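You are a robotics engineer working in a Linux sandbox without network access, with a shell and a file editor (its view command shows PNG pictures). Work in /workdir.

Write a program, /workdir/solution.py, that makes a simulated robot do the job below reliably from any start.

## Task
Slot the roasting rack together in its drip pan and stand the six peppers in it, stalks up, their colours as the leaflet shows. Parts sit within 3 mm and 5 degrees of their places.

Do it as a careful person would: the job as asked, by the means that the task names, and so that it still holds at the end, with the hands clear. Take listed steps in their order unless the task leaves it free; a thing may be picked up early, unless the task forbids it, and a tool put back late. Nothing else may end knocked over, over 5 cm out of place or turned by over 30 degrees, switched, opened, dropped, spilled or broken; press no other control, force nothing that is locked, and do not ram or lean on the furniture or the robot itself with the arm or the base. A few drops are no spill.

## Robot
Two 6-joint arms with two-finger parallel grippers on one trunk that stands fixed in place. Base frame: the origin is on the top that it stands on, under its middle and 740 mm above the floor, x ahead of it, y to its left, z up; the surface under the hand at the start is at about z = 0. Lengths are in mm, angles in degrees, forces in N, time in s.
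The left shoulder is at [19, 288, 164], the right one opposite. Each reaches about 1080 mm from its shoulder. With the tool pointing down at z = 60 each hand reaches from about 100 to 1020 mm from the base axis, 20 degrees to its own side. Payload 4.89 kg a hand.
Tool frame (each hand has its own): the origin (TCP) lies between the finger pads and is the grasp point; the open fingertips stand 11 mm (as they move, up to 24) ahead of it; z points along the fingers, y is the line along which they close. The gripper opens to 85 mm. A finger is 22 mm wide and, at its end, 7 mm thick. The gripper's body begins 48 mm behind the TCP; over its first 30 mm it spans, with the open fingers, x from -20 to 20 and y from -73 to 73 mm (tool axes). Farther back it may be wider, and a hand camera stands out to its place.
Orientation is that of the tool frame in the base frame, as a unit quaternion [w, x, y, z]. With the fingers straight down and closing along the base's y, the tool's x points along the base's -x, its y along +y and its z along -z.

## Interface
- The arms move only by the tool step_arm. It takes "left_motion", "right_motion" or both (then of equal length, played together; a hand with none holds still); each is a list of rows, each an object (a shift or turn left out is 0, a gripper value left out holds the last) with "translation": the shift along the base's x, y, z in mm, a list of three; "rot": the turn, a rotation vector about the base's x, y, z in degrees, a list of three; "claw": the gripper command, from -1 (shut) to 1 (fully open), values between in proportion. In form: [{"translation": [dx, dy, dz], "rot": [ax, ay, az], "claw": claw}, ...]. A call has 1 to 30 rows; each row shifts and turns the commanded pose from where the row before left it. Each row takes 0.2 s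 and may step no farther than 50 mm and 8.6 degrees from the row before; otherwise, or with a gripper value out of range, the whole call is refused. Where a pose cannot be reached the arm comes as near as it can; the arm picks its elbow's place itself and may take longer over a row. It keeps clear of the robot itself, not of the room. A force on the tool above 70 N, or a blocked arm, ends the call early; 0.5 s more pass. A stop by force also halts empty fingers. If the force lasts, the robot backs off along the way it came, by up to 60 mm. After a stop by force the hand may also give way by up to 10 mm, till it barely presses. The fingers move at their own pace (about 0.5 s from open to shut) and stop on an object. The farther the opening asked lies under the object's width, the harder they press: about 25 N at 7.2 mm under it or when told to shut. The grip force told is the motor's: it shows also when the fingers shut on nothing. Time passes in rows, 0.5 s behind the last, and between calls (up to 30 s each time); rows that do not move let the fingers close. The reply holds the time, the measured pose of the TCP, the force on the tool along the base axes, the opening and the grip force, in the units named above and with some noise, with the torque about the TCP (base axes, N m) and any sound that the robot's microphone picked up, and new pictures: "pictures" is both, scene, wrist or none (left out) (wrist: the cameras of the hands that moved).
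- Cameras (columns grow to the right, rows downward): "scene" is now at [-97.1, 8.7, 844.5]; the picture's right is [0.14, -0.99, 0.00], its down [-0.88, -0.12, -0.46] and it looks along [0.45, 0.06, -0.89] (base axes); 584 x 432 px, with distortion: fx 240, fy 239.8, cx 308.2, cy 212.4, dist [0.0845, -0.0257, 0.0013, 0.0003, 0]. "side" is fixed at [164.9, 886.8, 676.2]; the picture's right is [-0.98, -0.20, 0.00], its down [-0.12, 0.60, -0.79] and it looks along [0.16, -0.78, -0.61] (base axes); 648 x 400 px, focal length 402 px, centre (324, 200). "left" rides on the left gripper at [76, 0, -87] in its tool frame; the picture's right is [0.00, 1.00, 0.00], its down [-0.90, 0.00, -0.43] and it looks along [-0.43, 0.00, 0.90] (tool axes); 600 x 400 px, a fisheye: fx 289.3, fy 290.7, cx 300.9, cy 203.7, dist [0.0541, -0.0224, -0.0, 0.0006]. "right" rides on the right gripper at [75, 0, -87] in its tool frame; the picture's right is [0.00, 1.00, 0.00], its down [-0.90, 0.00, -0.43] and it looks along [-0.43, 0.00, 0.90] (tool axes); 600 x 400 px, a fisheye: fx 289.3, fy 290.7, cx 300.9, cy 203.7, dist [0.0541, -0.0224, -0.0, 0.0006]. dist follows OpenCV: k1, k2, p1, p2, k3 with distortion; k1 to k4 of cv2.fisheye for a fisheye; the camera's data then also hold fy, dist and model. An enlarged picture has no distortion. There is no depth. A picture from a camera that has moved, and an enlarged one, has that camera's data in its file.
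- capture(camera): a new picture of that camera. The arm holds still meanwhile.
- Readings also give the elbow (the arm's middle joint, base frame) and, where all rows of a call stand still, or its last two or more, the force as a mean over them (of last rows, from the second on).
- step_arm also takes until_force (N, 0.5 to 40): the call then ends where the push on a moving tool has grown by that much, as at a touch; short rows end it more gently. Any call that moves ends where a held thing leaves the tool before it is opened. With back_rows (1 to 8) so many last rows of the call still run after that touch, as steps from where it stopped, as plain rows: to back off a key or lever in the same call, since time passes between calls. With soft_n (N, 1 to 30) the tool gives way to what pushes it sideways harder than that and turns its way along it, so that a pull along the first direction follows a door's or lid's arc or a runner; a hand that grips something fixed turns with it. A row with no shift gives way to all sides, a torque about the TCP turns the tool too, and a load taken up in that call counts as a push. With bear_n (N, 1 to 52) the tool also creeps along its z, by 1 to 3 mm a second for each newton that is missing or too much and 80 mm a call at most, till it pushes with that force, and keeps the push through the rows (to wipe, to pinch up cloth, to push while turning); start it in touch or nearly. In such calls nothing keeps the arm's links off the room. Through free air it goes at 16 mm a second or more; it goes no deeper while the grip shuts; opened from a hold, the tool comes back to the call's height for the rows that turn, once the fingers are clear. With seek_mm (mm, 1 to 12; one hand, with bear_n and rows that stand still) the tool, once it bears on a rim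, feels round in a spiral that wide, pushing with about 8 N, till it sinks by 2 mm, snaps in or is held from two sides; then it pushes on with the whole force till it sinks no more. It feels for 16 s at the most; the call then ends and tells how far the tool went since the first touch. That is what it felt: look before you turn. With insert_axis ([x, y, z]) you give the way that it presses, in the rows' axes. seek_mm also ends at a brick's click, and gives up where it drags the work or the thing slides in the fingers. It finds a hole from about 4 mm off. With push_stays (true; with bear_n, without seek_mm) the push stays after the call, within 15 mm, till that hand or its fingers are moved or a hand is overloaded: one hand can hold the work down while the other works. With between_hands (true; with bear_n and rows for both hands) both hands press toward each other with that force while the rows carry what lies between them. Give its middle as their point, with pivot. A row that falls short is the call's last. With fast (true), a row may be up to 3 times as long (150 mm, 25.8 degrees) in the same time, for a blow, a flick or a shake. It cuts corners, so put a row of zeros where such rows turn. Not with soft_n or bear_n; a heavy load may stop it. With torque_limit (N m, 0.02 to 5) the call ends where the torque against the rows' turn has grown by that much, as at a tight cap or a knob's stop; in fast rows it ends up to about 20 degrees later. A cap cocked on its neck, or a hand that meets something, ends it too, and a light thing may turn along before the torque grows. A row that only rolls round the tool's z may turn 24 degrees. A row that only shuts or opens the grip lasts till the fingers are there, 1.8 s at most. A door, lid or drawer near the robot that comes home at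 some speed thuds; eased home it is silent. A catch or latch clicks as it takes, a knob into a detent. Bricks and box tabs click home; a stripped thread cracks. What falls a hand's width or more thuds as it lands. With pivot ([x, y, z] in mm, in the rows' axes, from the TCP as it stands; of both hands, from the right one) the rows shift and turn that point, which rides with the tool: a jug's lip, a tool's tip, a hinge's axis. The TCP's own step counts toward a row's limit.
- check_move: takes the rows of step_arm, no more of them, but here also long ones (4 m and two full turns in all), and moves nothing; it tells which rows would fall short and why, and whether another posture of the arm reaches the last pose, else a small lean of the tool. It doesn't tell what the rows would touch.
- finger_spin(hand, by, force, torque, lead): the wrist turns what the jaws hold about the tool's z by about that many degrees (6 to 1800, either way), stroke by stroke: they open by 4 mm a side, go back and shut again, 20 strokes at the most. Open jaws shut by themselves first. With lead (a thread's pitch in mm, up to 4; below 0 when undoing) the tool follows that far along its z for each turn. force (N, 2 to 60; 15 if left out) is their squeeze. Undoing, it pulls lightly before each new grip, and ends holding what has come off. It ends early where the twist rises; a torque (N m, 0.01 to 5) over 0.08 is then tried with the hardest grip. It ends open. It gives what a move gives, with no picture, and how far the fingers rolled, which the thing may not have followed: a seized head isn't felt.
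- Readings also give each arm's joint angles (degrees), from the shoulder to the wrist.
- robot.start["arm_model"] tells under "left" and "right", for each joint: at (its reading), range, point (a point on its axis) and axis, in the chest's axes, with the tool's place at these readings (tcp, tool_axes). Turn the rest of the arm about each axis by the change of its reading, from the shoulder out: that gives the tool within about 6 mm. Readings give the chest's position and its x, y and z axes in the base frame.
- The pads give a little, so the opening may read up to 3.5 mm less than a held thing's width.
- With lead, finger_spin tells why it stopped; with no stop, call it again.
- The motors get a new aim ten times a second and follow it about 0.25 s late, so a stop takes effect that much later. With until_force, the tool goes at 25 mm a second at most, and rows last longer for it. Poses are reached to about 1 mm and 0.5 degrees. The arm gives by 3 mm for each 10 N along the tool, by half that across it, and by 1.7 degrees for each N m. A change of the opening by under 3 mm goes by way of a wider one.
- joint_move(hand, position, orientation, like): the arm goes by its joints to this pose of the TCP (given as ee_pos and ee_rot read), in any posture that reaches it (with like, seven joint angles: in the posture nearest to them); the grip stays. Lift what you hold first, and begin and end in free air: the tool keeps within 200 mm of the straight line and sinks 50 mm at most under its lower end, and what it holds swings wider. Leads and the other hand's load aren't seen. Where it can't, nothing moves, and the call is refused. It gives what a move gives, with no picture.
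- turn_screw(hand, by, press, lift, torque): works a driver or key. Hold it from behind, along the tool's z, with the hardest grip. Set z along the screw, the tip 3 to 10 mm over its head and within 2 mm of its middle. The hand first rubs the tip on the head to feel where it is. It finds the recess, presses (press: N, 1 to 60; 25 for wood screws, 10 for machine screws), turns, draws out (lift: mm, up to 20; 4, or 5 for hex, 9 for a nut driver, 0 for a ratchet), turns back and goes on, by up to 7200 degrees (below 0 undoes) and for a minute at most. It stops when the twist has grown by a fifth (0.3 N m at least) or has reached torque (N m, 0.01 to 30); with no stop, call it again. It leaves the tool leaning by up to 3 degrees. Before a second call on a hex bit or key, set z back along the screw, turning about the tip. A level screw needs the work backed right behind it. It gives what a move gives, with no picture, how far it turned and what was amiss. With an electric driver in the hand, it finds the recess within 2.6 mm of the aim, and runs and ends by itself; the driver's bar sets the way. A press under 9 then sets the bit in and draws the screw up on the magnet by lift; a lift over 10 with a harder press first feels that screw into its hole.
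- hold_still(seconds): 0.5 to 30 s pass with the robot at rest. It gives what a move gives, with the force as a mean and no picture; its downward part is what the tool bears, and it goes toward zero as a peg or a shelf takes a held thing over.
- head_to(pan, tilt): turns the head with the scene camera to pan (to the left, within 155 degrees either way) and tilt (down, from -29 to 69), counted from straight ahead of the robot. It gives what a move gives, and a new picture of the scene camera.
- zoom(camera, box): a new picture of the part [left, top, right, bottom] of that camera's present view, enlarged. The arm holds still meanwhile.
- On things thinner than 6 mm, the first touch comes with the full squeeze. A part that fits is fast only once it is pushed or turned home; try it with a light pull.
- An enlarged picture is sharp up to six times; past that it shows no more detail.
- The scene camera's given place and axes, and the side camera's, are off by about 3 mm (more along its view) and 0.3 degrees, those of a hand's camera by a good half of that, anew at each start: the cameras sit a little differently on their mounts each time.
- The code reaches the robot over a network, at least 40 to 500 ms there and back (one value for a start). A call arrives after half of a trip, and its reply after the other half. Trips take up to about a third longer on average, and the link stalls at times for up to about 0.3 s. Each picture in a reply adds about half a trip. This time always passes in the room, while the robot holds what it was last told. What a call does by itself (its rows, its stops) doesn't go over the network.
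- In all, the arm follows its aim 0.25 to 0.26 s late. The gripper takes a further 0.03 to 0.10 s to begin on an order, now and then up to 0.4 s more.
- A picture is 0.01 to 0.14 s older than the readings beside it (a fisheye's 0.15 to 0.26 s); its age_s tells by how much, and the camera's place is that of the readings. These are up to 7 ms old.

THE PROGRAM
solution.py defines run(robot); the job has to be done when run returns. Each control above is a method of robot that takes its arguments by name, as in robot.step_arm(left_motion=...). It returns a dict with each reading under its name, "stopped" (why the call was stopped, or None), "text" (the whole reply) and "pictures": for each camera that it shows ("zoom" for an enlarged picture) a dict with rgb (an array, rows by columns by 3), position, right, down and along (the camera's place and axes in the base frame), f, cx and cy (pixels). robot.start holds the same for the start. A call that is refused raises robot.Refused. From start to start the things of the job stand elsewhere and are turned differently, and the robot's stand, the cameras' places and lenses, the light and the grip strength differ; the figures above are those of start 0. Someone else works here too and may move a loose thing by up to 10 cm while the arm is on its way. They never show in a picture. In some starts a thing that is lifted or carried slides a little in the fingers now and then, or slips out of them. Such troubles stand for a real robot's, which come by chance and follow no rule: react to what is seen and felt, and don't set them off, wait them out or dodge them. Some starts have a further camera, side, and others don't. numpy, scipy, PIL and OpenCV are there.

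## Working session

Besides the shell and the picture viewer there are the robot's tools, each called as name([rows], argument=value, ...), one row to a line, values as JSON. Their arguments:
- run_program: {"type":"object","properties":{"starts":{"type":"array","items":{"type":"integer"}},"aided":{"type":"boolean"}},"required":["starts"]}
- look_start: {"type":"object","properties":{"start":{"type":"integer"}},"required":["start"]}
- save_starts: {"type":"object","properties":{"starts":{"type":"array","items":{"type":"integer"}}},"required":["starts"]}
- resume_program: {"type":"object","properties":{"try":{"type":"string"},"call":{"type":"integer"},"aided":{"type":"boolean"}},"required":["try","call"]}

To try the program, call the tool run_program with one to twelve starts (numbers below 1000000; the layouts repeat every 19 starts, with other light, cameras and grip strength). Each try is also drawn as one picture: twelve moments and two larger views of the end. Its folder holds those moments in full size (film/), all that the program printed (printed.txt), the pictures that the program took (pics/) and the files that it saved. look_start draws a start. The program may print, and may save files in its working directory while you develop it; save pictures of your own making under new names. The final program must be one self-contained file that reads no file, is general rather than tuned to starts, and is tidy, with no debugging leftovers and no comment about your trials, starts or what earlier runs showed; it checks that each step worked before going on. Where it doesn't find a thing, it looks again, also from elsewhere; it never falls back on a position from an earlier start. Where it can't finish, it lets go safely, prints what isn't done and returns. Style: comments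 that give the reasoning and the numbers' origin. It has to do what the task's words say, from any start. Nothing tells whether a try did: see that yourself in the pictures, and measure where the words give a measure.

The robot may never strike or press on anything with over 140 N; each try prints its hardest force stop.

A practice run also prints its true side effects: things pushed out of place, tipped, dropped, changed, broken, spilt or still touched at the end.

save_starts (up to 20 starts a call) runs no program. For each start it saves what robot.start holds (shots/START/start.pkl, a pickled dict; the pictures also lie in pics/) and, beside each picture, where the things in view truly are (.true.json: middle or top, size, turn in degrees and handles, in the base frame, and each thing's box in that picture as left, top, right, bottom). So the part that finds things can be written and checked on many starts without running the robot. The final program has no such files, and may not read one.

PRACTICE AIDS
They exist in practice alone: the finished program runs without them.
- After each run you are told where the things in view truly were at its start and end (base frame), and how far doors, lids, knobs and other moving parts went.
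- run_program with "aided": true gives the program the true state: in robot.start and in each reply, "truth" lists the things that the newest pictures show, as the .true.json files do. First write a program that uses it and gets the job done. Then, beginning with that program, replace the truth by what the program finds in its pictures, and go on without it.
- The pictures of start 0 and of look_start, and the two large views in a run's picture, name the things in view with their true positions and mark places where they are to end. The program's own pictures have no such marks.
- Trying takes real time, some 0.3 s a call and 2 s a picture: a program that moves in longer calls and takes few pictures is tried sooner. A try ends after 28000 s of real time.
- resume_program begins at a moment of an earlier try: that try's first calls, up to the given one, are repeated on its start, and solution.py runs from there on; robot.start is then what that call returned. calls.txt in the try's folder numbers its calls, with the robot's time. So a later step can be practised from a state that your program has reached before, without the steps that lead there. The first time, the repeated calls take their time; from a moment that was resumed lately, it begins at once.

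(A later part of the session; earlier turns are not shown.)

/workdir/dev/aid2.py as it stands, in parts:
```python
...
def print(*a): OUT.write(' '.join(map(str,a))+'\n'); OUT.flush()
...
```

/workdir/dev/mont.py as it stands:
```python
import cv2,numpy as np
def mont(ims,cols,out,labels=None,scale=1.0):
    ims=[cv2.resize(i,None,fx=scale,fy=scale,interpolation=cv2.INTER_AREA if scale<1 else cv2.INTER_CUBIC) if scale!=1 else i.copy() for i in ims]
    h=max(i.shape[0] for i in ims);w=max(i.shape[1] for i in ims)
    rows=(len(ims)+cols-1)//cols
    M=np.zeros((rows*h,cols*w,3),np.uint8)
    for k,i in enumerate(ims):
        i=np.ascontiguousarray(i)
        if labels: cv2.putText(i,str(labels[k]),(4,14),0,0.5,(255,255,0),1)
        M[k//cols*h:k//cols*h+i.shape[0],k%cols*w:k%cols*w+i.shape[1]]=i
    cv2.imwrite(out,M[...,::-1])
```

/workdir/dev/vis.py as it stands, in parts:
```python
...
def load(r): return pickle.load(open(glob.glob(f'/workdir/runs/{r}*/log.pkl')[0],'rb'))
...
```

```bash
cd /workdir && cat src/30_hand.py src/40_parts.py src/45_shapes.py
```

```text
# --------------------------------------------------------------------------------------------
# Moving one hand
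# --------------------------------------------------------------------------------------------

class Setback(Exception):
    """A step did not work out; the caller looks again and tries anew."""


class Hand:
    def __init__(self, robot, side):
        self.robot, self.side = robot, side
        self.other = None
        self.load = np.zeros((0, 4))  # what it carries, as balls in the tool frame
        self.mount = np.eye(4)  # from the camera's stated place to its true one, in the tool frame
        self.note(robot.start)
        self.aim = self.pose  # the commanded pose, from which the rows of the next call count

    def note(self, reply):
        w, x, y, z = reply[self.side + "_ee_rot"]
        self.pose = shift(*reply[self.side + "_ee_pos"])
        self.pose[:3, :3] = Rotation.from_quat([x, y, z, w]).as_matrix()
        self.joints = np.delete(np.array(reply[self.side + "_joint angles"], float), 2)
        self.opening = float(reply[self.side + "_width"])
        self.force = np.array(reply[self.side + "_wrist_force"], float)
        self.reply = reply

    def rows(self, start, poses):
        steps = [difference(a, b) for a, b in zip([start] + poses, poses)]
        return [{"translation": step.tolist(), "rot": spin.tolist()} for step, spin in steps]

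    def play(self, poses, opening=None, **options):
        """Moves through the poses, one to a row. Returns why it stopped early, or None."""
        for first in range(0, len(poses), 30):
            part = poses[first:first + 30]
            rows = self.rows(self.aim, part)
            if opening is not None:
                rows[0]["claw"] = float(np.clip(2 * opening / FULL_OPENING - 1, -1, 1))
            reply = self.robot.step_arm(**{self.side + "_motion": rows}, **options)
            self.note(reply)
            distance, angle = apart(self.pose, part[-1])
            if reply["stopped"] or distance > 8 or angle > 4:
                self.aim = self.pose
                return reply["stopped"] or "fell short"
            self.aim = part[-1]
        return None

    def rest(self, rows=3):
        """Lets the arm settle; the force then read is a mean."""
        self.play([self.aim] * rows)

    def set_opening(self, opening):
        self.play([self.aim] * 4, opening)

    def go(self, goal, step=25.0):
        """A straight move through free air."""
        problem = self.play(line(self.aim, goal, step, step / 5) + [goal])
        if problem:
            raise Setback(f"the {self.side} hand was stopped: {problem}")

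    def go_exactly(self, goal, step=15.0):
        """A straight move, followed by corrections of what the readings show to be left."""
        self.go(goal, step)
        for _ in range(6):
            step, spin = difference(self.pose, goal)
            if np.linalg.norm(step * [1, 1, 0.5]) < 0.55 and np.linalg.norm(spin) < 0.35:
                break
            self.go(moved(self.aim, 0.7 * step, 0.7 * spin))

    def clearance(self, joints, boxes, margin, opening=None, load=None, other=None):
        """The room that is left, beyond the margins, at each row of joint angles."""
        poses, capsules = skeleton(self.side, joints)
        balls = np.vstack([gripper_balls(self.opening if opening is None else opening),
                           self.load if load is None else load])
        others = skeleton(self.other.side, self.other.joints if other is None else other)[1][0]
        return np.minimum(body_clearance(self.side, capsules, others),
                          room_clearance(poses, capsules, balls, boxes) - margin)

    def reaches(self, poses, boxes, margin, **state):
        """The least clearance along straight moves through the poses; below 0 it can't be done."""
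        path = poses[:1] + [p for a, b in zip(poses, poses[1:]) for p in line(a, b, 12.0, 6.0)]
        joints = []
        for pose in path:
            joints.append(solve_joints(self.side, pose))
            if joints[-1] is None:
                return -np.inf
        if len(joints) > 1 and np.abs(np.diff(joints, axis=0)).max() > 30:
            return -np.inf
        return float(self.clearance(np.array(joints), boxes, margin, **state).min())

    def travel(self, joints, boxes, opening=None):
        """Goes to these joint angles on a way that keeps 15 mm off everything."""
        widest = max(self.opening, opening or 0.0)
        path = find_path(self.joints, joints, lambda q: self.clearance(q, boxes, 15.0, widest))
        if path is None:
            raise Setback(f"no clear way for the {self.side} arm")
        fine = np.vstack([joint_steps(a, b, 0.5) for a, b in zip(path, path[1:])])
        # Rows of at most 45 mm and 8 degrees; with a load, slower and with a gentle start and end.
        pace = 0.6 if len(self.load) else 1.0
        poses, last, goal = [], self.aim, skeleton(self.side, joints)[0][0]
        for pose in skeleton(self.side, fine)[0]:
            step = pose[:3, 3] - last[:3, 3]
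            angle = np.degrees(np.arccos(np.clip((np.sum(pose[:3, :3] * last[:3, :3]) - 1) / 2, -1, 1)))
            ease = min(1.0, 0.4 + 0.3 * len(poses), 0.4 + np.linalg.norm(goal[:3, 3] - pose[:3, 3]) / 80)
            if max(np.linalg.norm(step) / 38, angle / 7) >= pace * ease:
                poses += line(last, pose, 48.0, 8.4)
                last = pose
        problem = self.play(poses + line(last, goal, 48.0, 8.4) + [goal], opening)
        if problem:
            raise Setback(f"the {self.side} hand was stopped on its way: {problem}")


# --------------------------------------------------------------------------------------------
# The parts, as measured in enlarged hand-camera pictures. Each has its origin in the middle of
# its underside, x along its length and z up; a pepper has it at its tip, with z to the stalk.
# --------------------------------------------------------------------------------------------

SHEET = 4.0  # thickness of the ends and rails
PAN_FLOOR, SOCKET_TOP, SOCKET_X = 5.0, 25.0, 95.0
END_SHOULDER, END_HEIGHT, NOTCH_Y = 60.0, 82.0, 54.0
RAIL_HEIGHT = 32.0
RACK_TOP = PAN_FLOOR + END_SHOULDER  # ends and rails are flush here and carry the plate
PLATE_THICKNESS, FIN_TOP = 3.0, 28.0
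HOLES = [(x, y) for y in (32.0, -32.0) for x in (-56.0, 0.0, 56.0)]
HOLE_RADIUS = 14.9
BOARD_TOP = 10.0
# A pepper's radius along its axis, from the tip to the calyx.
PEPPER_Z = np.array([0.0, 2.0, 5.0, 10.0, 18.0, 26.0, 38.0, 48.0, 58.0, 64.0, 70.0, 74.0, 76.0])
PEPPER_RADIUS = np.array([0.5, 3.5, 5.7, 7.9, 10.0, 11.6, 13.0, 14.2, 15.5, 16.0, 15.3, 13.0, 9.0])
PEPPER_SEAT = 48.5  # where it is as wide as a hole

SOLIDS = {
    "pan": [((-125, 125), (-85, 85), (0, PAN_FLOOR))]
    + [((-125, 125), (s * 80, s * 85), (0, 12.5)) for s in (-1, 1)]
    + [((s * 120, s * 125), (-85, 85), (0, 12.5)) for s in (-1, 1)]
    + [((s * 87.5, s * 102.5), (t * 32, t * 73.5), (0, SOCKET_TOP)) for s in (-1, 1) for t in (-1, 1)],
    "end": [((-68, 68), (-2, 2), (0, END_SHOULDER)), ((-16, 16), (-2, 2), (END_SHOULDER, END_HEIGHT))],
    "rail": [((-110, 110), (-2, 2), (0, RAIL_HEIGHT))],
    "plate": [((-108, 108), (-64, 64), (0, PLATE_THICKNESS)), ((-24, 24), (-3, 3), (0, FIN_TOP))],
    "pepper": [((-9, 9), (-9, 9), (0, 20)), ((-13, 13), (-13, 13), (20, 48)),
               ((-15, 15), (-15, 15), (48, 76)), ((-4, 4), (-4, 4), (76, 94))],
    "pepper board": [((-135, 135), (-125, 125), (0, BOARD_TOP))]
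    + [((-45, 135), (s * 119, s * 125), (0, 24)) for s in (-1, 1)]
    + [((x - 3, x + 3), (-125, 125), (0, 24)) for x in (-42, 132)]
    + [((x - 9, x + 9), (-50, 50), (0, 22)) for x in (-115, -68)],
    "rack board": [((-125, 125), (-125, 125), (0, BOARD_TOP))]
    + [((-60, 60), (y - 9, y + 9), (0, 22)) for y in (-100, -52)],
}


MIDDLES = {"pan": 5.0, "end": 41.0, "rail": 16.0, "plate": 3.0, "pepper": 47.5}


class Part:
    def __init__(self, kind, pose, colour=None):
        self.kind, self.pose, self.colour = kind, pose, colour
        self.tint = colour or ("pan" if kind == "pan" else "steel")

    def boxes(self, pose=None):
        return [box(self.pose if pose is None else pose, *spans) for spans in SOLIDS[self.kind]]

    def middle(self, pose=None):
        return apply(self.pose if pose is None else pose, [0, 0, MIDDLES[self.kind]])

    def balls(self):
        """The part as balls (x, y, z, radius) in its own frame, for when it is carried."""
        if self.kind == "pepper":
            heights = np.array([6.0, 14.0, 24.0, 36.0, 48.0, 62.0])
            radii = np.interp(heights, PEPPER_Z, PEPPER_RADIUS)
            return np.array([(0, 0, z, r) for z, r in zip(heights, radii)] + [(0, 0, 88, 6)])
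        spans = SOLIDS[self.kind][0]
        axes = [np.linspace(low + 1.5, high - 1.5, int(np.ceil((high - low) / 16)) + (high - low > 5))
                for low, high in spans]
        return np.array([(*point, 1.5) for point in itertools.product(*axes)])


def mirrored(half):
    """An outline from its right half, which runs upward; the whole runs anticlockwise."""
    return half + [(-x, y) for x, y in half[::-1]]


def rounded(half_x, half_y, radius, steps=3):
    """The outline of a rectangle with round corners, anticlockwise."""
    return [(sx * (half_x - radius) + radius * np.cos(a), sy * (half_y - radius) + radius * np.sin(a))
            for k, (sx, sy) in enumerate([(1, 1), (-1, 1), (-1, -1), (1, -1)])
            for a in np.linspace(k, k + 1, steps + 1) * np.pi / 2]


def along_outline(outline, spacing):
    """Points along an outline with their directions. Short sides count for more, being rare."""
    corners = np.array([(x, y, 0.0) for x, y in outline])
    for a, b in zip(corners, np.roll(corners, -1, 0)):
        length = np.linalg.norm(b - a)
        count = int(round(length / (spacing if length > 40 else spacing / 2)))
        for share in (np.arange(count) + 0.5) / max(count, 1):
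            yield a + share * (b - a), (b - a) / length


def prism(outline, low, high, pose=np.eye(4)):
    """Samples of the edges of an extruded outline: point, direction and the two faces' normals."""
    rows = []
    for point, direction in along_outline(outline, 6.0):
        out = np.cross(direction, UP)
        rows += [(point + high * UP, direction, out, UP), (point + low * UP, direction, out, -UP)]
    corners = np.array([(x, y, 0.0) for x, y in outline])
    sides = unit(np.roll(corners, -1, 0) - corners)
    for corner, before, after in zip(corners, np.roll(sides, 1, 0), sides):
        if np.cross(before, after)[2] > 0.55:
            for z in np.linspace(low, high, max(2, int((high - low) / 4)) + 2)[1:-1]:
                rows.append((corner + z * UP, UP, np.cross(before, UP), np.cross(after, UP)))
    rows = np.array(rows) @ pose[:3, :3].T
    rows[:, 0] += pose[:3, 3]
    return rows


def plate_edges():
    circle = [(np.cos(a), -np.sin(a)) for a in np.radians(np.arange(0, 360, 22.5))]
    outlines = [rounded(108, 64, 4.0, 1)]
    outlines += [np.array(circle) * HOLE_RADIUS / 0.981 + hole for hole in HOLES]
    outlines += [[(x - 3, -16.75), (x - 3, 16.75), (x + 3, 16.75), (x + 3, -16.75)] for x in (-95, 95)]
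    fin = prism([(24, -3), (24, 3), (-24, 3), (-24, -3)], PLATE_THICKNESS, FIN_TOP)
    return np.concatenate([prism(outline, 0, PLATE_THICKNESS) for outline in outlines]
                          + [fin[fin[:, 0, 2] > PLATE_THICKNESS + 1]])


def pepper_skin():
    """Samples of a pepper's surface: point and normal."""
    heights = np.concatenate([np.arange(0.7, 6, 1.0), np.arange(7, 66, 2.5), np.arange(66, 74, 1.5)])
    radius, above, below = (np.interp(heights + dz, PEPPER_Z, PEPPER_RADIUS) for dz in (0, 0.7, -0.7))
    return np.array([((r * c, r * s, z), unit([c, s, -slope]))
                     for z, r, slope in zip(heights, radius, (above - below) / 1.4)
                     for c, s in zip(np.cos(RING), np.sin(RING))])


def rim_skin():
    """Samples of the outer half of the pan's rolled rim: point and normal."""
    rows = []
    for point, direction in along_outline(rounded(RIM[0], RIM[1], RIM[2]), 6.0):
        for angle in np.radians(np.arange(-5, 90, 5)):
            normal = np.cross(direction, UP) * np.cos(angle) + UP * np.sin(angle)
            rows.append((point + RIM[3] * UP + RIM[4] * normal, normal))
    return np.array(rows)


RIM = [123.2, 83.2, 10.0, 10.7, 2.0]
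RING = np.radians(np.arange(0, 360, 5))
STANDING = turn(x=90)
EDGES = {
    "end": prism(mirrored([(67, 0), (68, 3), (68, 60), (58.5, 60), (56.5, 58), (56.5, 44), (51.5, 44),
                           (51.5, 58), (49.5, 60), (16, 60), (16, 74), (11, 82)]), -2, 2, STANDING),
    "rail": prism(mirrored([(90.6, 0), (92.6, 3), (92.6, 16), (97.4, 16), (97.4, 3), (99.4, 0),
                            (110, 0), (110, 32)]), -2, 2, STANDING),
    "plate": plate_edges(),
}
SKINS = {"pepper": pepper_skin(), "pan": rim_skin()}
# Mixes of red, green and blue in which each thing is brighter than the wood and all else round it.
# Steel mirrors the wood in its upright faces, so its mix holds only for faces that look up.
TINTS = {"steel": (-0.4, 0.0, 1.0), "pan": (-0.8, 0.0, 0.9), "red": (0.45, -0.9, 0.0),
         "green": (-0.7, 0.85, -0.2), "yellow": (0.0, 0.45, -0.9)}


def contour(kind, pose, eye):
    """The places where a thing shows an edge to the eye, in the base frame.

    Returns the points, the edge's direction, the way out of the thing, and whether the thing's
    tint is to be seen on the inside."""
    local_eye, up = apply(inverse(pose), eye), pose[2, :3]
    if kind in SKINS:
        points, out = SKINS[kind].transpose(1, 0, 2)
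        sight = unit(local_eye - points)
        keep = np.abs((out * sight).sum(1)) < np.sin(RING[1] / 2)
        points, out = points[keep], out[keep]
        direction, tinted = unit(np.cross(out, sight[keep])), np.ones(len(points), bool)
    else:
        points, direction = EDGES[kind][:, 0], EDGES[kind][:, 1]
        normals = EDGES[kind][:, 2:]
        facing = (normals * unit(local_eye - points)[:, None]).sum(2) > 0.06
        # Of the faces in view the more upward one counts as the inside.
        rank = np.where(facing, normals @ up, -2.0)
        inner = rank.argmax(1)
        inside, other = normals[np.arange(len(points)), inner], normals[np.arange(len(points)), 1 - inner]
        out = unit(other - inside * (other * inside).sum(1, keepdims=True))
        tinted = (rank.max(1) > 0.6) & (rank.min(1) < 0.6)
        keep = facing.any(1)
        points, direction, out, tinted = points[keep], direction[keep], out[keep], tinted[keep]
    return apply(pose, points), direction @ pose[:3, :3].T, out @ pose[:3, :3].T, tinted
```

```bash
cd /workdir && cat src/50_vision.py dev/vis.py dev/t3.py
```

```text
# --------------------------------------------------------------------------------------------
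# Seeing: a thing's pose is found by laying the edges of its shape on the edges in pictures.
# --------------------------------------------------------------------------------------------

def sample(image, places):
    """The image's values between its pixels; the places may have any leading shape."""
    flat = places.reshape(-1, 2).astype(np.float32)
    padded = np.pad(flat, ((0, -len(flat) % 512), (0, 0))).reshape(-1, 512, 2)
    values = cv2.remap(image, padded, None, cv2.INTER_LINEAR, borderMode=cv2.BORDER_REPLICATE)
    return values.reshape(-1, image.shape[2])[:len(flat)].reshape(*places.shape[:-1], -1)


class Picture:
    def __init__(self, data, robot_balls, mount=np.eye(4)):
        """robot_balls: the robot as it then stood; mount: the correction of the camera's pose."""
        self.rgb = cv2.GaussianBlur(data["rgb"].astype(np.float32), (0, 0), 0.6)
        self.stated = frame(data["position"], data["along"], data["right"])
        self.pose = self.stated @ mount
        self.focal = np.array([data["f"], data.get("fy", data["f"])])
        self.centre = np.array([data["cx"], data["cy"]]) - 0.5
        # The lens, as a table from a ray's angle off the axis to its distance from the centre.
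        self.angles = np.radians(np.arange(0, 72, 0.25))
        if data.get("model") == "fisheye":
            ideal, terms = self.angles, data["dist"]
        else:
            ideal, terms = np.tan(self.angles), data.get("dist", [0, 0])[:2]
        self.radii = ideal * (1 + sum(k * ideal ** (2 * n + 2) for n, k in enumerate(terms)))
        last = self.radii.argmax() + 1
        self.angles, self.radii = self.angles[:last], self.radii[:last]
        # The ball that stands for the camera itself hides nothing.
        apart_from_eye = np.linalg.norm(robot_balls[:, :3] - self.eye, axis=1) > robot_balls[:, 3] + 3
        self.robot_balls = robot_balls[apart_from_eye]

    @property
    def eye(self):
        return self.pose[:3, 3]

    def project(self, points):
        local = (points - self.eye) @ self.pose[:3, :3]
        off_axis = np.hypot(local[..., 0], local[..., 1]) + 1e-9
        radius = np.interp(np.arctan2(off_axis, local[..., 2]), self.angles, self.radii, right=9.0)
        return self.centre + local[..., :2] * (radius / off_axis)[..., None] * self.focal

    def on_plane(self, pixels, height):
        """Where the rays through the pixels meet a level plane."""
        flat = (pixels - self.centre) / self.focal
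        angle = np.interp(np.linalg.norm(flat, axis=-1), self.radii, self.angles)[..., None]
        rays = np.concatenate([unit(flat) * np.sin(angle), np.cos(angle)], -1) @ self.pose[:3, :3].T
        return self.eye + rays * ((height - self.eye[2]) / np.minimum(rays[..., 2], -1e-3))[..., None]

    def shows(self, points, boxes):
        """Which points lie in the picture, hidden neither by the robot nor by the boxes."""
        pixels = self.project(points)
        size = np.array(self.rgb.shape[1::-1])
        seen = np.all((pixels > 4) & (pixels < size - 5), 1)
        seen &= unit(points - self.eye) @ self.pose[:3, 2] > np.cos(np.radians(56))
        seen[seen] = ~behind_balls(self.eye, points[seen], self.robot_balls)
        seen[seen] = ~hidden(self.eye, points[seen], [(pose, half - 0.5) for pose, half in boxes])
        return seen


def behind_balls(eye, points, balls):
    centres, reach = balls[:, :3] - eye, np.linalg.norm(points - eye, axis=1)[:, None]
    along = unit(points - eye) @ centres.T
    nearest = np.clip(along, 0, reach)
    return ((centres ** 2).sum(1) - 2 * nearest * along + nearest ** 2 < (balls[:, 3] + 0.5) ** 2).any(1)


def visible_contour(picture, part, pose, boxes):
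    points, direction, out, tinted = contour(part.kind, pose, picture.eye)
    seen = picture.shows(points, boxes)
    for own in part.boxes(pose):  # a thing's own boxes hide only what does not lie on them
        seen &= ~hidden(picture.eye, points, [own]) | (box_distance(points, [own]) < 2.5)
    seen &= np.linalg.norm(np.cross(unit(points - picture.eye), direction), axis=1) > 0.3
    return points[seen], direction[seen], out[seen], tinted[seen]


def find_edges(picture, part, pose, boxes, reach):
    """Looks for edges across the thing's contour, up to reach mm to either side.

    For each contour point: how far a small motion of the thing (a shift and a turn about its
    middle, along the base's axes) takes it across its edge, the distances to the six best edges
    there, and how well each of them fits (0 to 1). Distances are in mm at the point."""
    points, direction, out, tinted = visible_contour(picture, part, pose, boxes)
    if not len(points):
        return np.zeros((0, 6)), np.zeros((0, 6)), np.zeros((0, 6)), np.zeros(0), tinted
    across = unit(np.cross(points - picture.eye, direction))
    across *= np.where((across * out).sum(1) < 0, -1, 1)[:, None]
    pixels = picture.project(points)
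    tangent = picture.project(points + direction) - pixels
    normal = unit(tangent) @ [[0, 1], [-1, 0]]
    scale = ((picture.project(points + across) - pixels) * normal).sum(1)  # pixels for 1 mm
    normal, scale = normal * np.sign(scale)[:, None], np.abs(scale)
    steps = np.arange(-int(reach * np.median(scale)) - 5, int(reach * np.median(scale)) + 6)
    places = (pixels[:, None, None] + steps[:, None, None] * normal[:, None, None]
              + np.array([-1.2, 0.0, 1.2])[:, None] * tangent[:, None, None])
    slope = np.gradient(sample(picture.rgb, places).mean(2), axis=1)
    strength = np.linalg.norm(slope, axis=2)
    fall = np.maximum(-slope @ TINTS[part.tint], 0.0)
    strength = np.where(tinted[:, None], 0.3 * strength + fall, strength)
    low, middle, high = strength[:, :-2], strength[:, 1:-1], strength[:, 2:]
    # Grain and shading change by up to some 4 levels a pixel; an edge also stands out from them.
    sharp = np.maximum(middle - ndimage.uniform_filter1d(ndimage.minimum_filter1d(middle, 7), 3), 0)
    weight = sharp ** 2 / (sharp ** 2 + 4.0 ** 2) * (middle >= low) * (middle > high)
    weight *= np.where(tinted[:, None], 0.35 + 0.65 * fall[:, 1:-1] / (fall[:, 1:-1] + 2.0), 0.7)
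    place = steps[1:-1] + 0.5 * (high - low) / np.maximum(2 * middle - low - high, 1e-3)
    best = np.argsort(-weight, 1)[:, :6]
    lever = np.radians(np.cross(points - part.middle(pose), across))
    return (np.hstack([across, lever]), np.take_along_axis(place, best, 1) / scale[:, None],
            np.take_along_axis(weight, best, 1), 1 / scale, tinted)


def nudged(part, pose, motion):
    """The pose after a shift and a turn about the thing's middle."""
    middle = part.middle(pose)
    return shift(*(middle + motion[:3])) @ turn(*motion[3:]) @ shift(*-middle) @ pose


def freedom(axes, shifts, turns):
    """Columns of motions that a thing may have made: one spread along or about each of the axes."""
    columns = np.kron(np.eye(2), axes[:3, :3]) * np.concatenate([shifts, turns])
    return columns[:, np.abs(columns).sum(0) > 0]


def best_match(levers, places, weights, width, random):
    """The motion, in spreads, that lays most contour points on edges: a search that narrows."""
    cell = width / 2
    grid = np.arange(-np.abs(places[weights > 0]).max(initial=1) - 4 * width, 0, cell)
    grid = np.arange(-len(grid), len(grid) + 1) * cell
    stiffness = levers.T @ levers / len(levers)
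    size, rows = levers.shape[1], np.arange(len(levers)) * len(grid)
    crowd = random.normal(size=(2000, size)) * random.uniform(0, 1, (2000, 1)) ** 0.5
    for blur in width * np.array([2.5, 1.8, 1.3, 1.0, 1.0]):
        table = (weights[..., None] * np.exp(-0.5 * ((grid - places[..., None]) / blur) ** 2)).max(1)
        # Where edges lie thick, meeting one says little.
        table -= ndimage.uniform_filter1d(table, 2 * int(5 * blur / cell) + 1)
        cells = np.clip((crowd @ levers.T - grid[0]) / cell + 0.5, 0, len(grid) - 1).astype(int)
        score = table.ravel()[cells + rows].sum(1) - 0.5 * (crowd ** 2).sum(1)
        elite = crowd[np.argsort(-score)[:60]]
        spread = np.linalg.cholesky(np.linalg.inv(stiffness / blur ** 2 + 4 * np.eye(size)))
        steps = random.normal(size=(900, size)) * random.uniform(0.1, 1, (900, 1)) @ spread.T
        crowd = np.vstack([elite, np.repeat(elite, 15, 0) + steps])
    return elite[0]


class Fit:
    """A thing's pose as it fits the pictures best, starting from a guess.

    support: the share of its contour that lies on edges; count: how many points that is;
    information: what these points tell about each way of moving."""

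    def __init__(self, part, guess, free, pictures, boxes):
        random = np.random.default_rng(0)
        self.pose, self.support, self.count = guess, 0.0, 0.0
        self.information = np.zeros((6, 6))
        radius = max(np.linalg.norm(half) for _, half in part.boxes(guess))
        reach = min(2.5 * (np.abs(free[:3]).max() + np.radians(np.abs(free[3:]).max()) * radius / 2), 35)
        total = np.zeros(free.shape[1])
        for stage in range(4):
            found = [find_edges(p, part, self.pose, boxes, reach if stage < 2 else 2.0) for p in pictures]
            levers, places, weights, pixel, tinted = map(np.concatenate, zip(*found))
            if len(levers) < 12:
                self.support = self.count = 0.0
                return
            width = np.hypot(0.35, 0.6 * pixel)  # the shapes are good to about a third of a mm
            moves = levers @ free
            if stage < 2:
                pick = slice(None, None, 1 + len(levers) // 400)
                motion = best_match(moves[pick], (places + (moves @ total)[:, None])[pick], weights[pick],
                                    max(np.median(width), reach / 30), random) - total
            else:
                motion = np.zeros_like(total)
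            for widen in (2.0, 1.5, 1.0, 1.0, 1.0):
                gaps = places - (moves @ motion)[:, None]
                match = weights * np.exp(-0.5 * (gaps / (widen * width[:, None])) ** 2)
                gap, match = gaps[np.arange(len(gaps)), match.argmax(1)], match.max(1)
                # Neighbours share their errors, so each counts as a quarter of a measurement.
                trust = match / width ** 2 / 4
                motion += np.linalg.solve(moves.T * trust @ moves + np.eye(len(total)),
                                          moves.T @ (trust * gap) - total - motion)
            total += motion
            self.pose = nudged(part, self.pose, free @ motion)
        self.count = match.sum()
        self.support = self.count / np.where(tinted, 1.0, 0.7).sum()
        self.information = levers.T * trust @ levers
        self.free = free

    def doubt(self):
        """The spread that is left in the pose: the largest shift and the largest turn."""
        left = np.linalg.inv(self.free.T @ self.information @ self.free + np.eye(self.free.shape[1]))
        spread = self.free @ left @ self.free.T
        return np.sqrt([np.linalg.eigvalsh(spread[k:k + 3, k:k + 3])[-1] + 1e-9 for k in (0, 3)])


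def calibrate(pan, views, boxes):
    """Corrects the hand cameras' poses and the pan's so that all views of the pan agree.

    views: for each camera, its pictures. Returns each camera's correction and the pan's doubt."""
    mounts = {camera: np.eye(4) for camera in views}
    # The pan may lie anywhere on the table; a hand camera sits off by some 2 mm and 0.2 degrees.
    spreads = np.array([30.0, 30.0, 10.0] + [2.0, 2.0, 2.0, 0.2, 0.2, 0.2] * len(views))
    total = np.zeros(len(spreads))
    for slack in (4.0, 1.5, 1.0):
        normal, pull = np.diag(spreads ** -2), -total / spreads ** 2
        for k, (camera, pictures) in enumerate(views.items()):
            for picture in pictures:
                picture.pose = picture.stated @ mounts[camera]
                fit = Fit(pan, pan.pose, freedom(pan.pose, [slack] * 3, [0.4, 0.4, slack / 3]), [picture], boxes)
                if fit.support < 0.5:
                    continue
                seen = np.concatenate([pan.middle(fit.pose) - pan.middle(), difference(pan.pose, fit.pose)[1]])
                axes = picture.pose[:3, :3]
                effect = np.zeros((6, len(spreads)))
                effect[[0, 1, 5], [0, 1, 2]] = 1
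                swing = np.radians(np.cross(axes.T, pan.middle() - picture.eye)).T
                effect[:, 3 + 6 * k:9 + 6 * k] = -np.block([[axes, swing], [0 * axes, axes]])
                normal += effect.T @ fit.information @ effect
                pull += effect.T @ fit.information @ seen
        step = np.linalg.solve(normal, pull)
        total += step
        pan.pose = moved(pan.pose, [step[0], step[1], 0.0], step[2] * UP)
        for k, camera in enumerate(views):
            mounts[camera] = shift(*total[3 + 6 * k:6 + 6 * k]) @ turn(*total[6 + 6 * k:9 + 6 * k])
    for camera, pictures in views.items():
        for picture in pictures:
            picture.pose = picture.stated @ mounts[camera]
    return mounts
import pickle,glob,time,sys,json
sys.path.insert(0,'/workdir/dev')
from mont import mont
for f in ('10_geom','20_kin','30_hand','40_parts','45_shapes','50_vision'): exec(open(f'/workdir/src/{f}.py').read())
np.set_printoptions(precision=2,suppress=True,linewidth=200)
KINDS={'drip pan':'pan','rack end':'end','rack rail':'rail','holed plate':'plate','pepper board':'pepper board','rack board':'rack board'}
def true_part(t):
    n=t['name']; c=np.array(t['centre'],float)
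    if n.endswith('pepper'): return Part('pepper',shift(*c)@turn(z=t['yaw'])@turn(y=t['tilt'])@shift(z=-47.5),n.split()[0])
    if n not in KINDS: return None
    k=KINDS[n]; z=c[2]-dict(end=41,rail=16,plate=14)[k] if k in('end','rail','plate') else 0
    return Part(k,shift(c[0],c[1],z)@turn(z=t['yaw']))
def true_parts(l): return [p for p in map(true_part,l['truth']) if p]
def load(r): return pickle.load(open(glob.glob(f'/workdir/runs/{r}*/log.pkl')[0],'rb'))
def picture(l,mount=None):
    B=[np.zeros((0,4))]
    if l['hand']!='scene':
        g=gripper_balls(l['opening']); g[:,:3]=apply(l['pose'],g[:,:3]); B.append(g)
    for k,q in l.get('joints',{}).items(): B.append(arm_balls(k,q,skeleton(k,q)[0][0],85))
    if 'holder' in l: B.append(arm_balls(*l['holder']))
    return Picture(l['pic'],np.vstack(B),np.eye(4) if mount is None else mount)
def draw(pic,items,boxes=(),scale=1.0,gamma=0.8,crop=False):
    im=np.clip(255*(pic.rgb/255)**gamma,0,255).astype(np.uint8); im=cv2.resize(im,None,fx=scale,fy=scale,interpolation=cv2.INTER_CUBIC); A=[]
    for part,pose,col in items:
        p,d,o,t=visible_contour(pic,part,pose,boxes); uv=(pic.project(p)+.5)*scale-.5; A.append(uv)
        for (u,v),tt in zip(uv,t): cv2.circle(im,(int(u*16),int(v*16)),14,col if tt else (255,0,255),-1,cv2.LINE_AA,4)
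    if crop and sum(map(len,A)):
        A=np.vstack(A); a=np.maximum(A.min(0)-25,0).astype(int); b=(A.max(0)+25).astype(int); im=im[a[1]:b[1],a[0]:b[0]]
    return im
RUNS=['013_start21','013_start41','014_start26','014_start28','014_start31','014_start36','014_start43']
exec(open('/workdir/dev/vis.py').read())
M={}
for r in RUNS:
    L=load(r); P=true_parts(L[0]); pan=[p for p in P if p.kind=='pan'][0]; B=[b for p in P if p is not pan for b in p.boxes()]; old=pan.pose
    pan.pose=pan.pose@shift(3,-2)@turn(z=1)
    V={h:[picture(l) for l in L[:15] if l['hand']==h and l['tag'] in('calibrate','survey')] for h in('left','right')}
    t=time.time(); m=calibrate(pan,V,B); M[r]=(m,pan.pose)
    print(r,np.concatenate(difference(old,pan.pose))[[0,1,5]],*[np.concatenate(difference(np.eye(4),m[h])) for h in m],'%.1fs'%(time.time()-t))
    o=[]
    for l in L[15:23]:
        if l['hand']!='scene':
            f=Fit(pan,pan.pose,freedom(np.eye(4),[4,4,0],[0,0,1.5]),[picture(l,m[l['hand']])],B); d=difference(pan.pose,f.pose); o.append('%s(%.1f %.1f %.2f s%.2f n%d)'%(l['tag'][4:9],d[0][0],d[0][1],d[1][2],f.support,f.count))
    print('   ',*o)
pickle.dump(M,open('dev/mounts.pkl','wb'))
```

```bash
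cd /workdir && cat dev/aid2.py
```

```text
import pickle,time
OUT=open('log.txt','w')
def print(*a): OUT.write(' '.join(map(str,a))+'\n'); OUT.flush()
def true_pose(t):
    n=t['name']; c=np.array(t['centre'],float)
    if 'pepper' in n and 'board' not in n: return shift(*c)@turn(z=t['yaw'])@turn(y=t['tilt'])@shift(z=-47.5)
    return shift(c[0],c[1],c[2]-14 if 'plate' in n else t['foot_top_z'][0])@turn(z=t['yaw'])
class Aid:
    def __init__(s,robot):
        s.robot=robot; s.hands={k:Hand(robot,k) for k in('left','right')}
        s.hands['left'].other=s.hands['right']; s.hands['right'].other=s.hands['left']
        s.parts=[]; s.fixed=[]; s.log=[]
        T={}
        for t in robot.start['truth']: T[t['name'],tuple(t['centre'])]=t
        kinds={'drip pan':'pan','rack end':'end','rack rail':'rail','holed plate':'plate','pepper board':'pepper board','rack board':'rack board'}
        for t in T.values():
            n=t['name']
            if n in kinds: s.parts.append(Part(kinds[n],true_pose(t)))
            elif n.endswith('pepper'): s.parts.append(Part('pepper',true_pose(t),n.split()[0]))
            elif 'leaflet' in n:
                L=shift(*t['centre'][:2],0)@turn(z=t['yaw']+90)@shift(-96,0,0)
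                s.fixed+=[box(L@turn(y=35),(0,150),(-212,212),(0,325)),box(L,(185,400),(-1500,1500),(0,1500))]
        if not s.of('rack board'):
            r=min(s.of('rail'),key=lambda p:p.pose[0,3]); s.parts.append(Part('rack board',r.pose@shift(0,100,-10)))
    def of(s,k): return [p for p in s.parts if p.kind==k]
    def boxes(s,*skip): return s.fixed+[b for p in s.parts if p not in skip for b in p.boxes()]
    def truth(s,tag,name):
        r=s.robot.capture(camera='scene')
        print(tag,[(t['centre'],t['yaw'],t['tilt']) for t in r['truth'] if (name in t['name'] or 'pan' in t['name']) and 'board' not in t['name'] and abs(t['centre'][1]-150)<200])
    def snap(s,h,tag,box=None,**kw):
        r=s.robot.capture(camera=h.side) if box is None else s.robot.zoom(camera=h.side,box=box)
        s.log.append(dict(tag=tag,hand=h.side,pic=r['pictures'][h.side if box is None else 'zoom'],pose=h.pose,opening=h.opening,truth=r.get('truth'),**kw)); return r
    def grasps(s,part):
        if part.kind=='end':
            for f in(0,180): yield 0,turn(z=f)@shift(z=END_HEIGHT-12)@DOWN,24
        if part.kind=='plate':
            for f in(0,180): yield 0,turn(z=f)@shift(z=FIN_TOP+1.5)@DOWN,26
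        if part.kind=='rail':
            for f in(0,180):
                for off in(0,15,30,45,60,75):
                    for tilt in(0,-20,20,-30,30,-40,40,-50,50,-60,60):
                        for o in {off,-off}:
                            yield abs(off)+abs(tilt)*.5,turn(z=f)@shift(o,0,14.5+24.4*np.cos(np.radians(tilt))+11*abs(np.sin(np.radians(tilt))))@shift(-12*np.tan(np.radians(-tilt))*0.6)@turn(y=tilt)@DOWN,24
        if part.kind=='pepper':
            z=part.pose[:3,2]; F=inverse(part.pose)@frame(part.pose[:3,3],z,UP)
            for tilt in(45,60,75):
                for f in(0,180):
                    yield abs(tilt-45)/3+f/40,F@shift(0,0,64)@turn(y=tilt)@DOWN@turn(z=f)@shift(z=-16),39
    def plan(s,part,targets,lift,hover):
        best=[]; B=s.boxes(part)
        for cost,G,op in sorted(s.grasps(part),key=lambda g:g[0]):
            if best and cost>min(b[0] for b in best)-10: break
            for h in s.hands.values():
                pick=part.pose@G; pre=pick@shift(z=-50)
                load=part.balls(); load[:,:3]=apply(inverse(G),load[:,:3])
                kw=dict(opening=op,other=PARKED)
                c=h.reaches([pre,pick,raised(pick,lift)],B,0.0,**kw)
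                if c<0: continue
                for T in targets:
                    place=T@G
                    c2=min(h.reaches([raised(place,hover),place],B,0.0,**kw),h.reaches([place,place@shift(z=-50)],B,0,**kw))
                    if c2<0: continue
                    dq=np.abs(solve_joints(h.side,pick)-solve_joints(h.side,place)).sum()
                    best.append((cost+dq/30+max(0,6-c2)*3,h,G,op,T,load,c,c2))
        return min(best,key=lambda b:b[0]) if best else None
    def watch(s,tag,r,held=None):
        for t in r['truth']:
            n=t['name']; k={'drip pan':'pan','rack end':'end','rack rail':'rail','holed plate':'plate','pepper board':'pepper board','rack board':'rack board'}.get(n) or ('pepper' if n.endswith('pepper') else None)
            if not k: continue
            c=np.array(t['centre']); mid=dict(pan=12.5,end=41,rail=16,plate=14,pepper=47.5).get(k,11)
            c_of=lambda p: apply(p.pose,[0,0,mid])
            cand=[p for p in s.of(k) if k!='pepper' or p.colour==n.split()[0]]
            others=[np.array(u['centre']) for u in r['truth'] if u['name']==n and u is not t]
            cand=[p for p in cand if not any(np.linalg.norm(c_of(p)-o)<5 for o in others)] or cand
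            p=min(cand,key=lambda p:np.linalg.norm(c_of(p)-c)); d=c-c_of(p); dt=t['tilt']-lean(p.pose)
            if (np.linalg.norm(d)>(1.6 if p is held else 2.6) or abs(dt)>2) and getattr(p,'told',None)!=(tuple(c),t['tilt']):
                print('  !!',tag,n,'held' if p is held else '','off by',d.round(),'now',c,t['yaw'],t['tilt'],'t=%.0f'%s.hands['left'].reply['time_s'])
                if p is not held: p.pose=true_pose(t); p.told=(tuple(c),t['tilt'])

    def view(s,h,target,az,el,dist,B=None,extra=lambda d:0):
        B=B or s.boxes(); cand=[]
        for A in range(0,360,20):
            for E in (el,el-15,el+15):
                for D in (dist,dist+80):
                    if E>90: continue
                    d=-np.array([np.cos(np.radians(E))*np.cos(np.radians(A)),np.cos(np.radians(E))*np.sin(np.radians(A)),np.sin(np.radians(E))])
                    for r in (0,180,90,-90):
                        T=frame(np.array(target)-d*D,d,[-np.sin(np.radians(A)),np.cos(np.radians(A)),0])@turn(z=r)@turn(x=-12)@inverse(CAMERA_IN_TOOL)
                        q=solve_joints(h.side,T)
                        if q is not None: cand.append(((0 if az is None else min(abs((A-z+180)%360-180) for z in az))+abs(E-el)+(D-dist)/4+np.abs(q-h.joints).sum()/15+(r%180!=0)*15,q))
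        cand.sort(key=lambda c:c[0]); Q=np.array([c[1] for c in cand])
        for i in range(0,len(Q),30):
            c=h.clearance(Q[i:i+30],B,25.0,opening=85)
            for q in Q[i:i+30][c>3]:
                try: h.travel(q,B,85)
                except Setback as e: print('   view',e); continue
                h.rest(2); return True
        print('no view',target,az,el); return False
    def zoomat(s,h,tag,target,mm,**kw):
        C=h.pose@CAMERA_IN_TOOL; d=apply(inverse(C),target); th=np.arctan2(np.hypot(*d[:2]),d[2]); uv=np.array([300.9,203.7])+289.3*th*(1+.054*th*th)*unit(d[:2])
        z=min(140,289*mm/2/np.linalg.norm(d)); return s.snap(h,tag,[int(uv[0]-z),int(uv[1]-z),int(uv[0]+z),int(uv[1]+z)],**kw)
    def scene(s,tag,box=None):
        r=s.robot.capture(camera='scene') if box is None else s.robot.zoom(camera='scene',box=box)
        s.log.append(dict(tag=tag,hand='scene',pic=r['pictures']['scene' if box is None else 'zoom'],truth=r.get('truth'),joints={k:h.joints for k,h in s.hands.items()})); return r
    def park(s,h,*skip):
        if np.abs(h.joints-PARKED).max()>3: h.travel(PARKED,s.boxes(*skip),85)
    def move(s,part,targets_of,lift,hover,name):
        pan=s.of('pan')[0]
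        for attempt in range(3):
            s.watch('before',s.scene(name+' before')); targets=targets_of(pan.pose); old=part.pose
            t0=time.process_time(); pl=s.plan(part,targets,lift,hover)
            if pl is None: print('NO PLAN',name); return
            cost,h,G,op,T,load,c,c2=pl; T=inverse(pan.pose)@T
            print('==',name,h.side,'cost %.0f clear %.1f %.1f'%(cost,c,c2),'G',G[:3,3].round(),G[:3,2].round(2),'plan s %.1f'%(time.process_time()-t0),'t=%.0f'%h.reply['time_s'])
            s.park(h.other)
            pick=part.pose@G; pre=pick@shift(z=-50)
            h.travel(solve_joints(h.side,pre),s.boxes(),op); s.watch('pre',s.snap(h,name+' pre'))
            if part.pose is old: break
        h.go_exactly(pick); h.set_opening(26 if part.kind=='pepper' else 0); w=h.opening; G=inverse(part.pose)@h.pose; print('   grip t=%.1f w=%.1f'%(h.reply['time_s'],w))
        try:
            h.go(raised(pick,lift),10); h.load=load; part.pose=h.pose@inverse(G); s.watch('lifted',s.snap(h,name+' lifted'),part); print('   lifted t=%.1f w=%.1f'%(h.reply['time_s'],h.opening))
            h.travel(solve_joints(h.side,raised(pan.pose@T@G,hover)),s.boxes(part))
            part.pose=h.pose@inverse(G); r=s.snap(h,name+' hover',part=part.pose); s.watch('hover',r,part); place=pan.pose@T@G
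            if part.kind!='pepper' or name=='red':
                hd=heading(part.pose); mid=apply(part.pose,[0,0,dict(end=50,pepper=40).get(part.kind,10)])
                if s.view(h.other,mid,None if part.kind=='pepper' else [hd+90,hd-90],40,280):
                    s.watch('observer',s.zoomat(h.other,name+' observer',mid,290 if part.kind!='pepper' else 160,part=part.pose,holder=(h.side,h.joints,h.pose,h.opening)),part); s.snap(h.other,name+' observer raw',part=part.pose,holder=(h.side,h.joints,h.pose,h.opening))
            top=dict(end=20,rail=32,plate=22,pepper=12)[part.kind]
            h.go_exactly(raised(place,top+2.5),6); h.rest(5); f1=h.force
            r=h.play(line(h.aim,raised(h.aim,-(top+(2.5 if part.kind=='pepper' else 0))),1.0,5),until_force=2.5); a=difference(place,h.pose)[0].round(1)
            if r and 'left the tool' in r: raise Setback(r)
        except Setback as e:
            print('  !! LOST',e,'at',h.pose[:3,3].round(),'t=%.1f'%h.reply['time_s'],h.reply['text'][-200:]); s.robot.hold_still(seconds=1); h.load=np.zeros((0,4)); h.go(raised(h.pose,30)); s.park(h,part); s.park(h.other,part); s.watch('lost',s.scene(name+' lost'))
            mid=apply(part.pose,[0,0,15]); h=s.hands['left' if mid[1]>100 else 'right']
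            for az,el in((None,85),([0],55),([90,-90],55)):
                if s.view(h,mid,az,el,260): s.watch('lost',s.snap(h,name+' lost')); s.zoomat(h,name+' lost zoom',mid,300)
            return
        h.rest(4); print('   t=%.1f width %.1f->%.1f stop'%(h.reply['time_s'],w,h.opening),bool(r),a,(h.force-f1).round(1),h.reply[h.side+'_wrist_torque'])
        h.set_opening(h.opening+5); h.set_opening(op); h.load=np.zeros((0,4)); part.pose=pan.pose@T@shift(z=-3*(part.kind=='pepper'))
        h.go(h.pose@shift(z=-50),12); s.watch('after',s.snap(h,name+' left'))
        if part.kind!='pepper': s.watch('after',s.snap(h.other,name+' left other',holder=(h.side,h.joints,h.pose,h.opening)))
def run(robot):
    a=Aid(robot); pan=a.of('pan')[0]; P=pan.pose; L,R=a.hands['left'],a.hands['right']
    try:
        for h in a.hands.values(): h.travel(PARKED,a.boxes())
        a.scene('survey'); a.snap(L,'parked'); a.snap(R,'parked')
        pic=a.log[0]['pic']
        for tag,p,z in(('leaflet',apply(a.fixed[0][0],[-75,0,-20]),75),('pan',P[:3,3],70)):
            d=p-pic['position']; u=pic['cx']+pic['f']*(d@pic['right'])/(d@pic['along']); v=pic['cy']+pic['f']*(d@pic['down'])/(d@pic['along'])
            a.scene(tag,[int(u-z),int(v-z*.75),int(u+z),int(v+z*.75)])
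        for h,t in((L,[300,440,10]),(R,[320,-150,10])):
            for az,el,dist in((None,88,400),([0],55,330)):
                if a.view(h,t,az,el,dist): a.watch('survey',a.snap(h,'survey'))
            for az,el in(([0],60),([120],60),([-120],60)):
                if a.view(h,P[:3,3],az,el,260): a.snap(h,'calibrate')
            a.park(h)
        for e,sx in zip(sorted(a.of('end'),key=lambda p:-p.pose[1,3]),(-1,1)):
            a.move(e,lambda P:[P@shift(sx*95,0,5)@turn(z=f) for f in(90,-90)],35,40,'end')
        for e,sy in zip(sorted(a.of('rail'),key=lambda p:-p.pose[0,3]),(1,-1)):
            a.move(e,lambda P:[P@shift(0,sy*54,33)@turn(z=f) for f in(0,180)],50,45,'rail')
        a.move(a.of('plate')[0],lambda P:[P@shift(0,0,65)@turn(z=f) for f in(0,180)],50,35,'plate')
        free=sorted(a.of('pepper'),key=lambda p:p.pose[0,2])
        for (x,y),c in zip(HOLES,'green yellow red red yellow green'.split()):
            e=[p for p in free if p.colour==c][0]; free.remove(e)
            a.move(e,lambda P:[P@shift(x,y,68-PEPPER_SEAT+3)@turn(z=f) for f in range(0,360,20)],60,60,c)
        a.park(R)
        for az,el in((None,85),([0],45),([90],45)):
            if a.view(L,apply(pan.pose,[0,0,70]),az,el,260): a.snap(L,'final')
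        a.park(L)
        print('FINAL',[(t['name'][:8],t['centre'][2],t['tilt']) for t in a.scene('final')['truth'] if 'tilt' in t])
    except Setback as e: print('SETBACK',e)
    finally: pickle.dump(a.log,open('log.pkl','wb'))
```

View /workdir/start0/pics/000_scene.png

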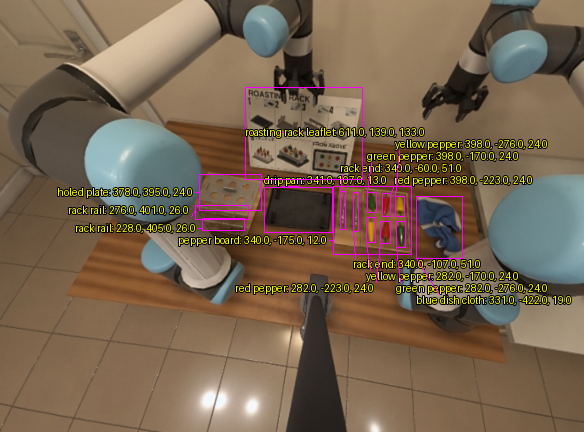

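```bash
cd /workdir && cat dev/show.py dev/mont.py && python3 - <<'E'
exec(open('/workdir/dev/vis.py').read())
L=load('014_start36')
print([(i,l['tag'],l['hand'][0]) for i,l in enumerate(L)])
print(L[0]['truth'])
E
python3 dev/show.py 3 1 "014_start36:0,1,2,3,4,5,6,7,10,11"; ls runs/014_start36 runs/014_start36/film
```

```text
import pickle,sys,glob
sys.path.insert(0,'dev')
from mont import mont
import cv2
# usage: show.py cols scale run:idx,idx ...
ims=[];lab=[]
for a in sys.argv[3:]:
    r,idx=a.split(':'); L=pickle.load(open(glob.glob(f'runs/{r}*/log.pkl')[0],'rb'))
    if idx=='': print([(i,l['tag']) for i,l in enumerate(L)]); continue
    for i in idx.split(','):
        sel=[int(i)] if i.isdigit() else [k for k,l in enumerate(L) if l['tag']==i]
        for k in sel: ims.append(L[k]['pic']['rgb']); lab.append(f"{r[-2:]}:{k} {L[k]['tag']}")
if ims: mont(ims,int(sys.argv[1]),'/tmp/m.png',lab,float(sys.argv[2]))
import cv2,numpy as np
def mont(ims,cols,out,labels=None,scale=1.0):
    ims=[cv2.resize(i,None,fx=scale,fy=scale,interpolation=cv2.INTER_AREA if scale<1 else cv2.INTER_CUBIC) if scale!=1 else i.copy() for i in ims]
    h=max(i.shape[0] for i in ims);w=max(i.shape[1] for i in ims)
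    rows=(len(ims)+cols-1)//cols
    M=np.zeros((rows*h,cols*w,3),np.uint8)
    for k,i in enumerate(ims):
        i=np.ascontiguousarray(i)
        if labels: cv2.putText(i,str(labels[k]),(4,14),0,0.5,(255,255,0),1)
        M[k//cols*h:k//cols*h+i.shape[0],k%cols*w:k%cols*w+i.shape[1]]=i
    cv2.imwrite(out,M[...,::-1])
[(0, 'survey', 's'), (1, 'parked', 'l'), (2, 'parked', 'r'), (3, 'leaflet', 's'), (4, 'pan', 's'), (5, 'survey', 'l'), (6, 'survey', 'l'), (7, 'calibrate', 'l'), (8, 'calibrate', 'l'), (9, 'calibrate', 'l'), (10, 'survey', 'r'), (11, 'survey', 'r'), (12, 'calibrate', 'r'), (13, 'calibrate', 'r'), (14, 'calibrate', 'r'), (15, 'end before', 's'), (16, 'end pre', 'l'), (17, 'end lifted', 'l'), (18, 'end hover', 'l'), (19, 'end observer', 'r'), (20, 'end observer raw', 'r'), (21, 'end left', 'l'), (22, 'end left other', 'r'), (23, 'end before', 's'), (24, 'end pre', 'l'), (25, 'end lifted', 'l'), (26, 'end hover', 'l'), (27, 'end observer', 'r'), (28, 'end observer raw', 'r'), (29, 'end left', 'l'), (30, 'end left other', 'r'), (31, 'rail before', 's'), (32, 'rail pre', 'r'), (33, 'rail lifted', 'r'), (34, 'rail lost', 's'), (35, 'rail lost', 'l'), (36, 'rail lost zoom', 'l'), (37, 'rail lost', 'l'), (38, 'rail lost zoom', 'l'), (39, 'rail lost', 'l'), (40, 'rail lost zoom', 'l'), (41, 'rail before', 's'), (42, 'rail pre', 'r'), (43, 'rail lifted', 'r'), (44, 'rail hover', 'r'), (45, 'rail observer', 'l'), (46, 'rail observer raw', 'l'), (47, 'rail left', 'r'), (48, 'rail left other', 'l'), (49, 'plate before', 's'), (50, 'plate pre', 'l'), (51, 'plate lifted', 'l'), (52, 'plate hover', 'l'), (53, 'plate observer', 'r'), (54, 'plate observer raw', 'r'), (55, 'plate left', 'l'), (56, 'plate left other', 'r'), (57, 'green before', 's'), (58, 'green pre', 'l'),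 (59, 'green lifted', 'l'), (60, 'green hover', 'l'), (61, 'green left', 'l'), (62, 'yellow before', 's'), (63, 'yellow pre', 'l'), (64, 'yellow lifted', 'l'), (65, 'yellow hover', 'l'), (66, 'yellow left', 'l'), (67, 'red before', 's'), (68, 'red pre', 'r'), (69, 'red lifted', 'r'), (70, 'red hover', 'r'), (71, 'red observer', 'l'), (72, 'red observer raw', 'l'), (73, 'red left', 'r'), (74, 'red before', 's'), (75, 'red pre', 'r'), (76, 'red lifted', 'r'), (77, 'red hover', 'r'), (78, 'red observer', 'l'), (79, 'red observer raw', 'l'), (80, 'red left', 'r'), (81, 'yellow before', 's'), (82, 'yellow pre', 'r'), (83, 'yellow lifted', 'r'), (84, 'yellow hover', 'r'), (85, 'yellow left', 'r'), (86, 'green before', 's'), (87, 'green pre', 'l'), (88, 'green lifted', 'l'), (89, 'green hover', 'l'), (90, 'green left', 'l'), (91, 'final', 'l'), (92, 'final', 'l'), (93, 'final', 'l'), (94, 'final', 's')]
[{'name': 'drip pan', 'centre': [301.0, 118.0, 13.0], 'size': [250.0, 170.0, 25.0], 'yaw': -155.0, 'tilt': 0, 'foot_top_z': [0.0, 25.0]}, {'name': 'rack end', 'centre': [340.0, -60.0, 51.0], 'size': [136.0, 4.0, 82.0], 'yaw': 0.0, 'tilt': 0, 'foot_top_z': [10.0, 92.0]}, {'name': 'rack rail', 'centre': [228.0, 421.0, 26.0], 'size': [220.0, 4.0, 32.0], 'yaw': -97.0, 'tilt': 0, 'foot_top_z': [10.0, 42.0]}, {'name': 'rack end', 'centre': [340.0, -107.0, 51.0], 'size': [136.0, 4.0, 82.0], 'yaw': 0.0, 'tilt': 0, 'foot_top_z': [10.0, 92.0]}, {'name': 'rack rail', 'centre': [276.0, 414.0, 26.0], 'size': [220.0, 4.0, 32.0], 'yaw': -97.0, 'tilt': 0, 'foot_top_z': [10.0, 42.0]}, {'name': 'holed plate', 'centre': [377.0, 401.0, 24.0], 'size': [216.0, 128.0, 28.0], 'yaw': -97.0, 'tilt': 0, 'foot_top_z': [10.0, 38.0]}, {'name': 'red pepper', 'centre': [398.0, -223.0, 24.0], 'size': [31.0, 32.0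, 94.0], 'yaw': -4.0, 'tilt': 83, 'foot_top_z': [3.0, 44.0]}, {'name': 'yellow pepper', 'centre': [282.0, -170.0, 24.0], 'size': [31.0, 32.0, 94.0], 'yaw': 4.0, 'tilt': 83, 'foot_top_z': [3.0, 44.0]}, {'name': 'green pepper', 'centre': [282.0, -276.0, 24.0], 'size': [31.0, 32.0, 94.0], 'yaw': 3.0, 'tilt': 83, 'foot_top_z': [3.0, 44.0]}, {'name': 'green pepper', 'centre': [398.0, -170.0, 24.0], 'size': [31.0, 32.0, 94.0], 'yaw': -175.0, 'tilt': 83, 'foot_top_z': [3.0, 44.0]}, {'name': 'yellow pepper', 'centre': [398.0, -276.0, 24.0], 'size': [31.0, 32.0, 94.0], 'yaw': 178.0, 'tilt': 83, 'foot_top_z': [3.0, 44.0]}, {'name': 'red pepper', 'centre': [282.0, -223.0, 24.0], 'size': [31.0, 32.0, 94.0], 'yaw': 174.0, 'tilt': 83, 'foot_top_z': [3.0, 44.0]}]
runs/014_start36:
calls.txt
film
film.png
log.pkl
log.txt
pics
printed.txt
solution.py

runs/014_start36/film:
00_0s.png
01_33s.png
02_77s.png
03_109s.png
04_150s.png
05_209s.png
06_310s.png
07_394s.png
08_492s.png
09_570s.png
10_652s.png
11_690s.png
```

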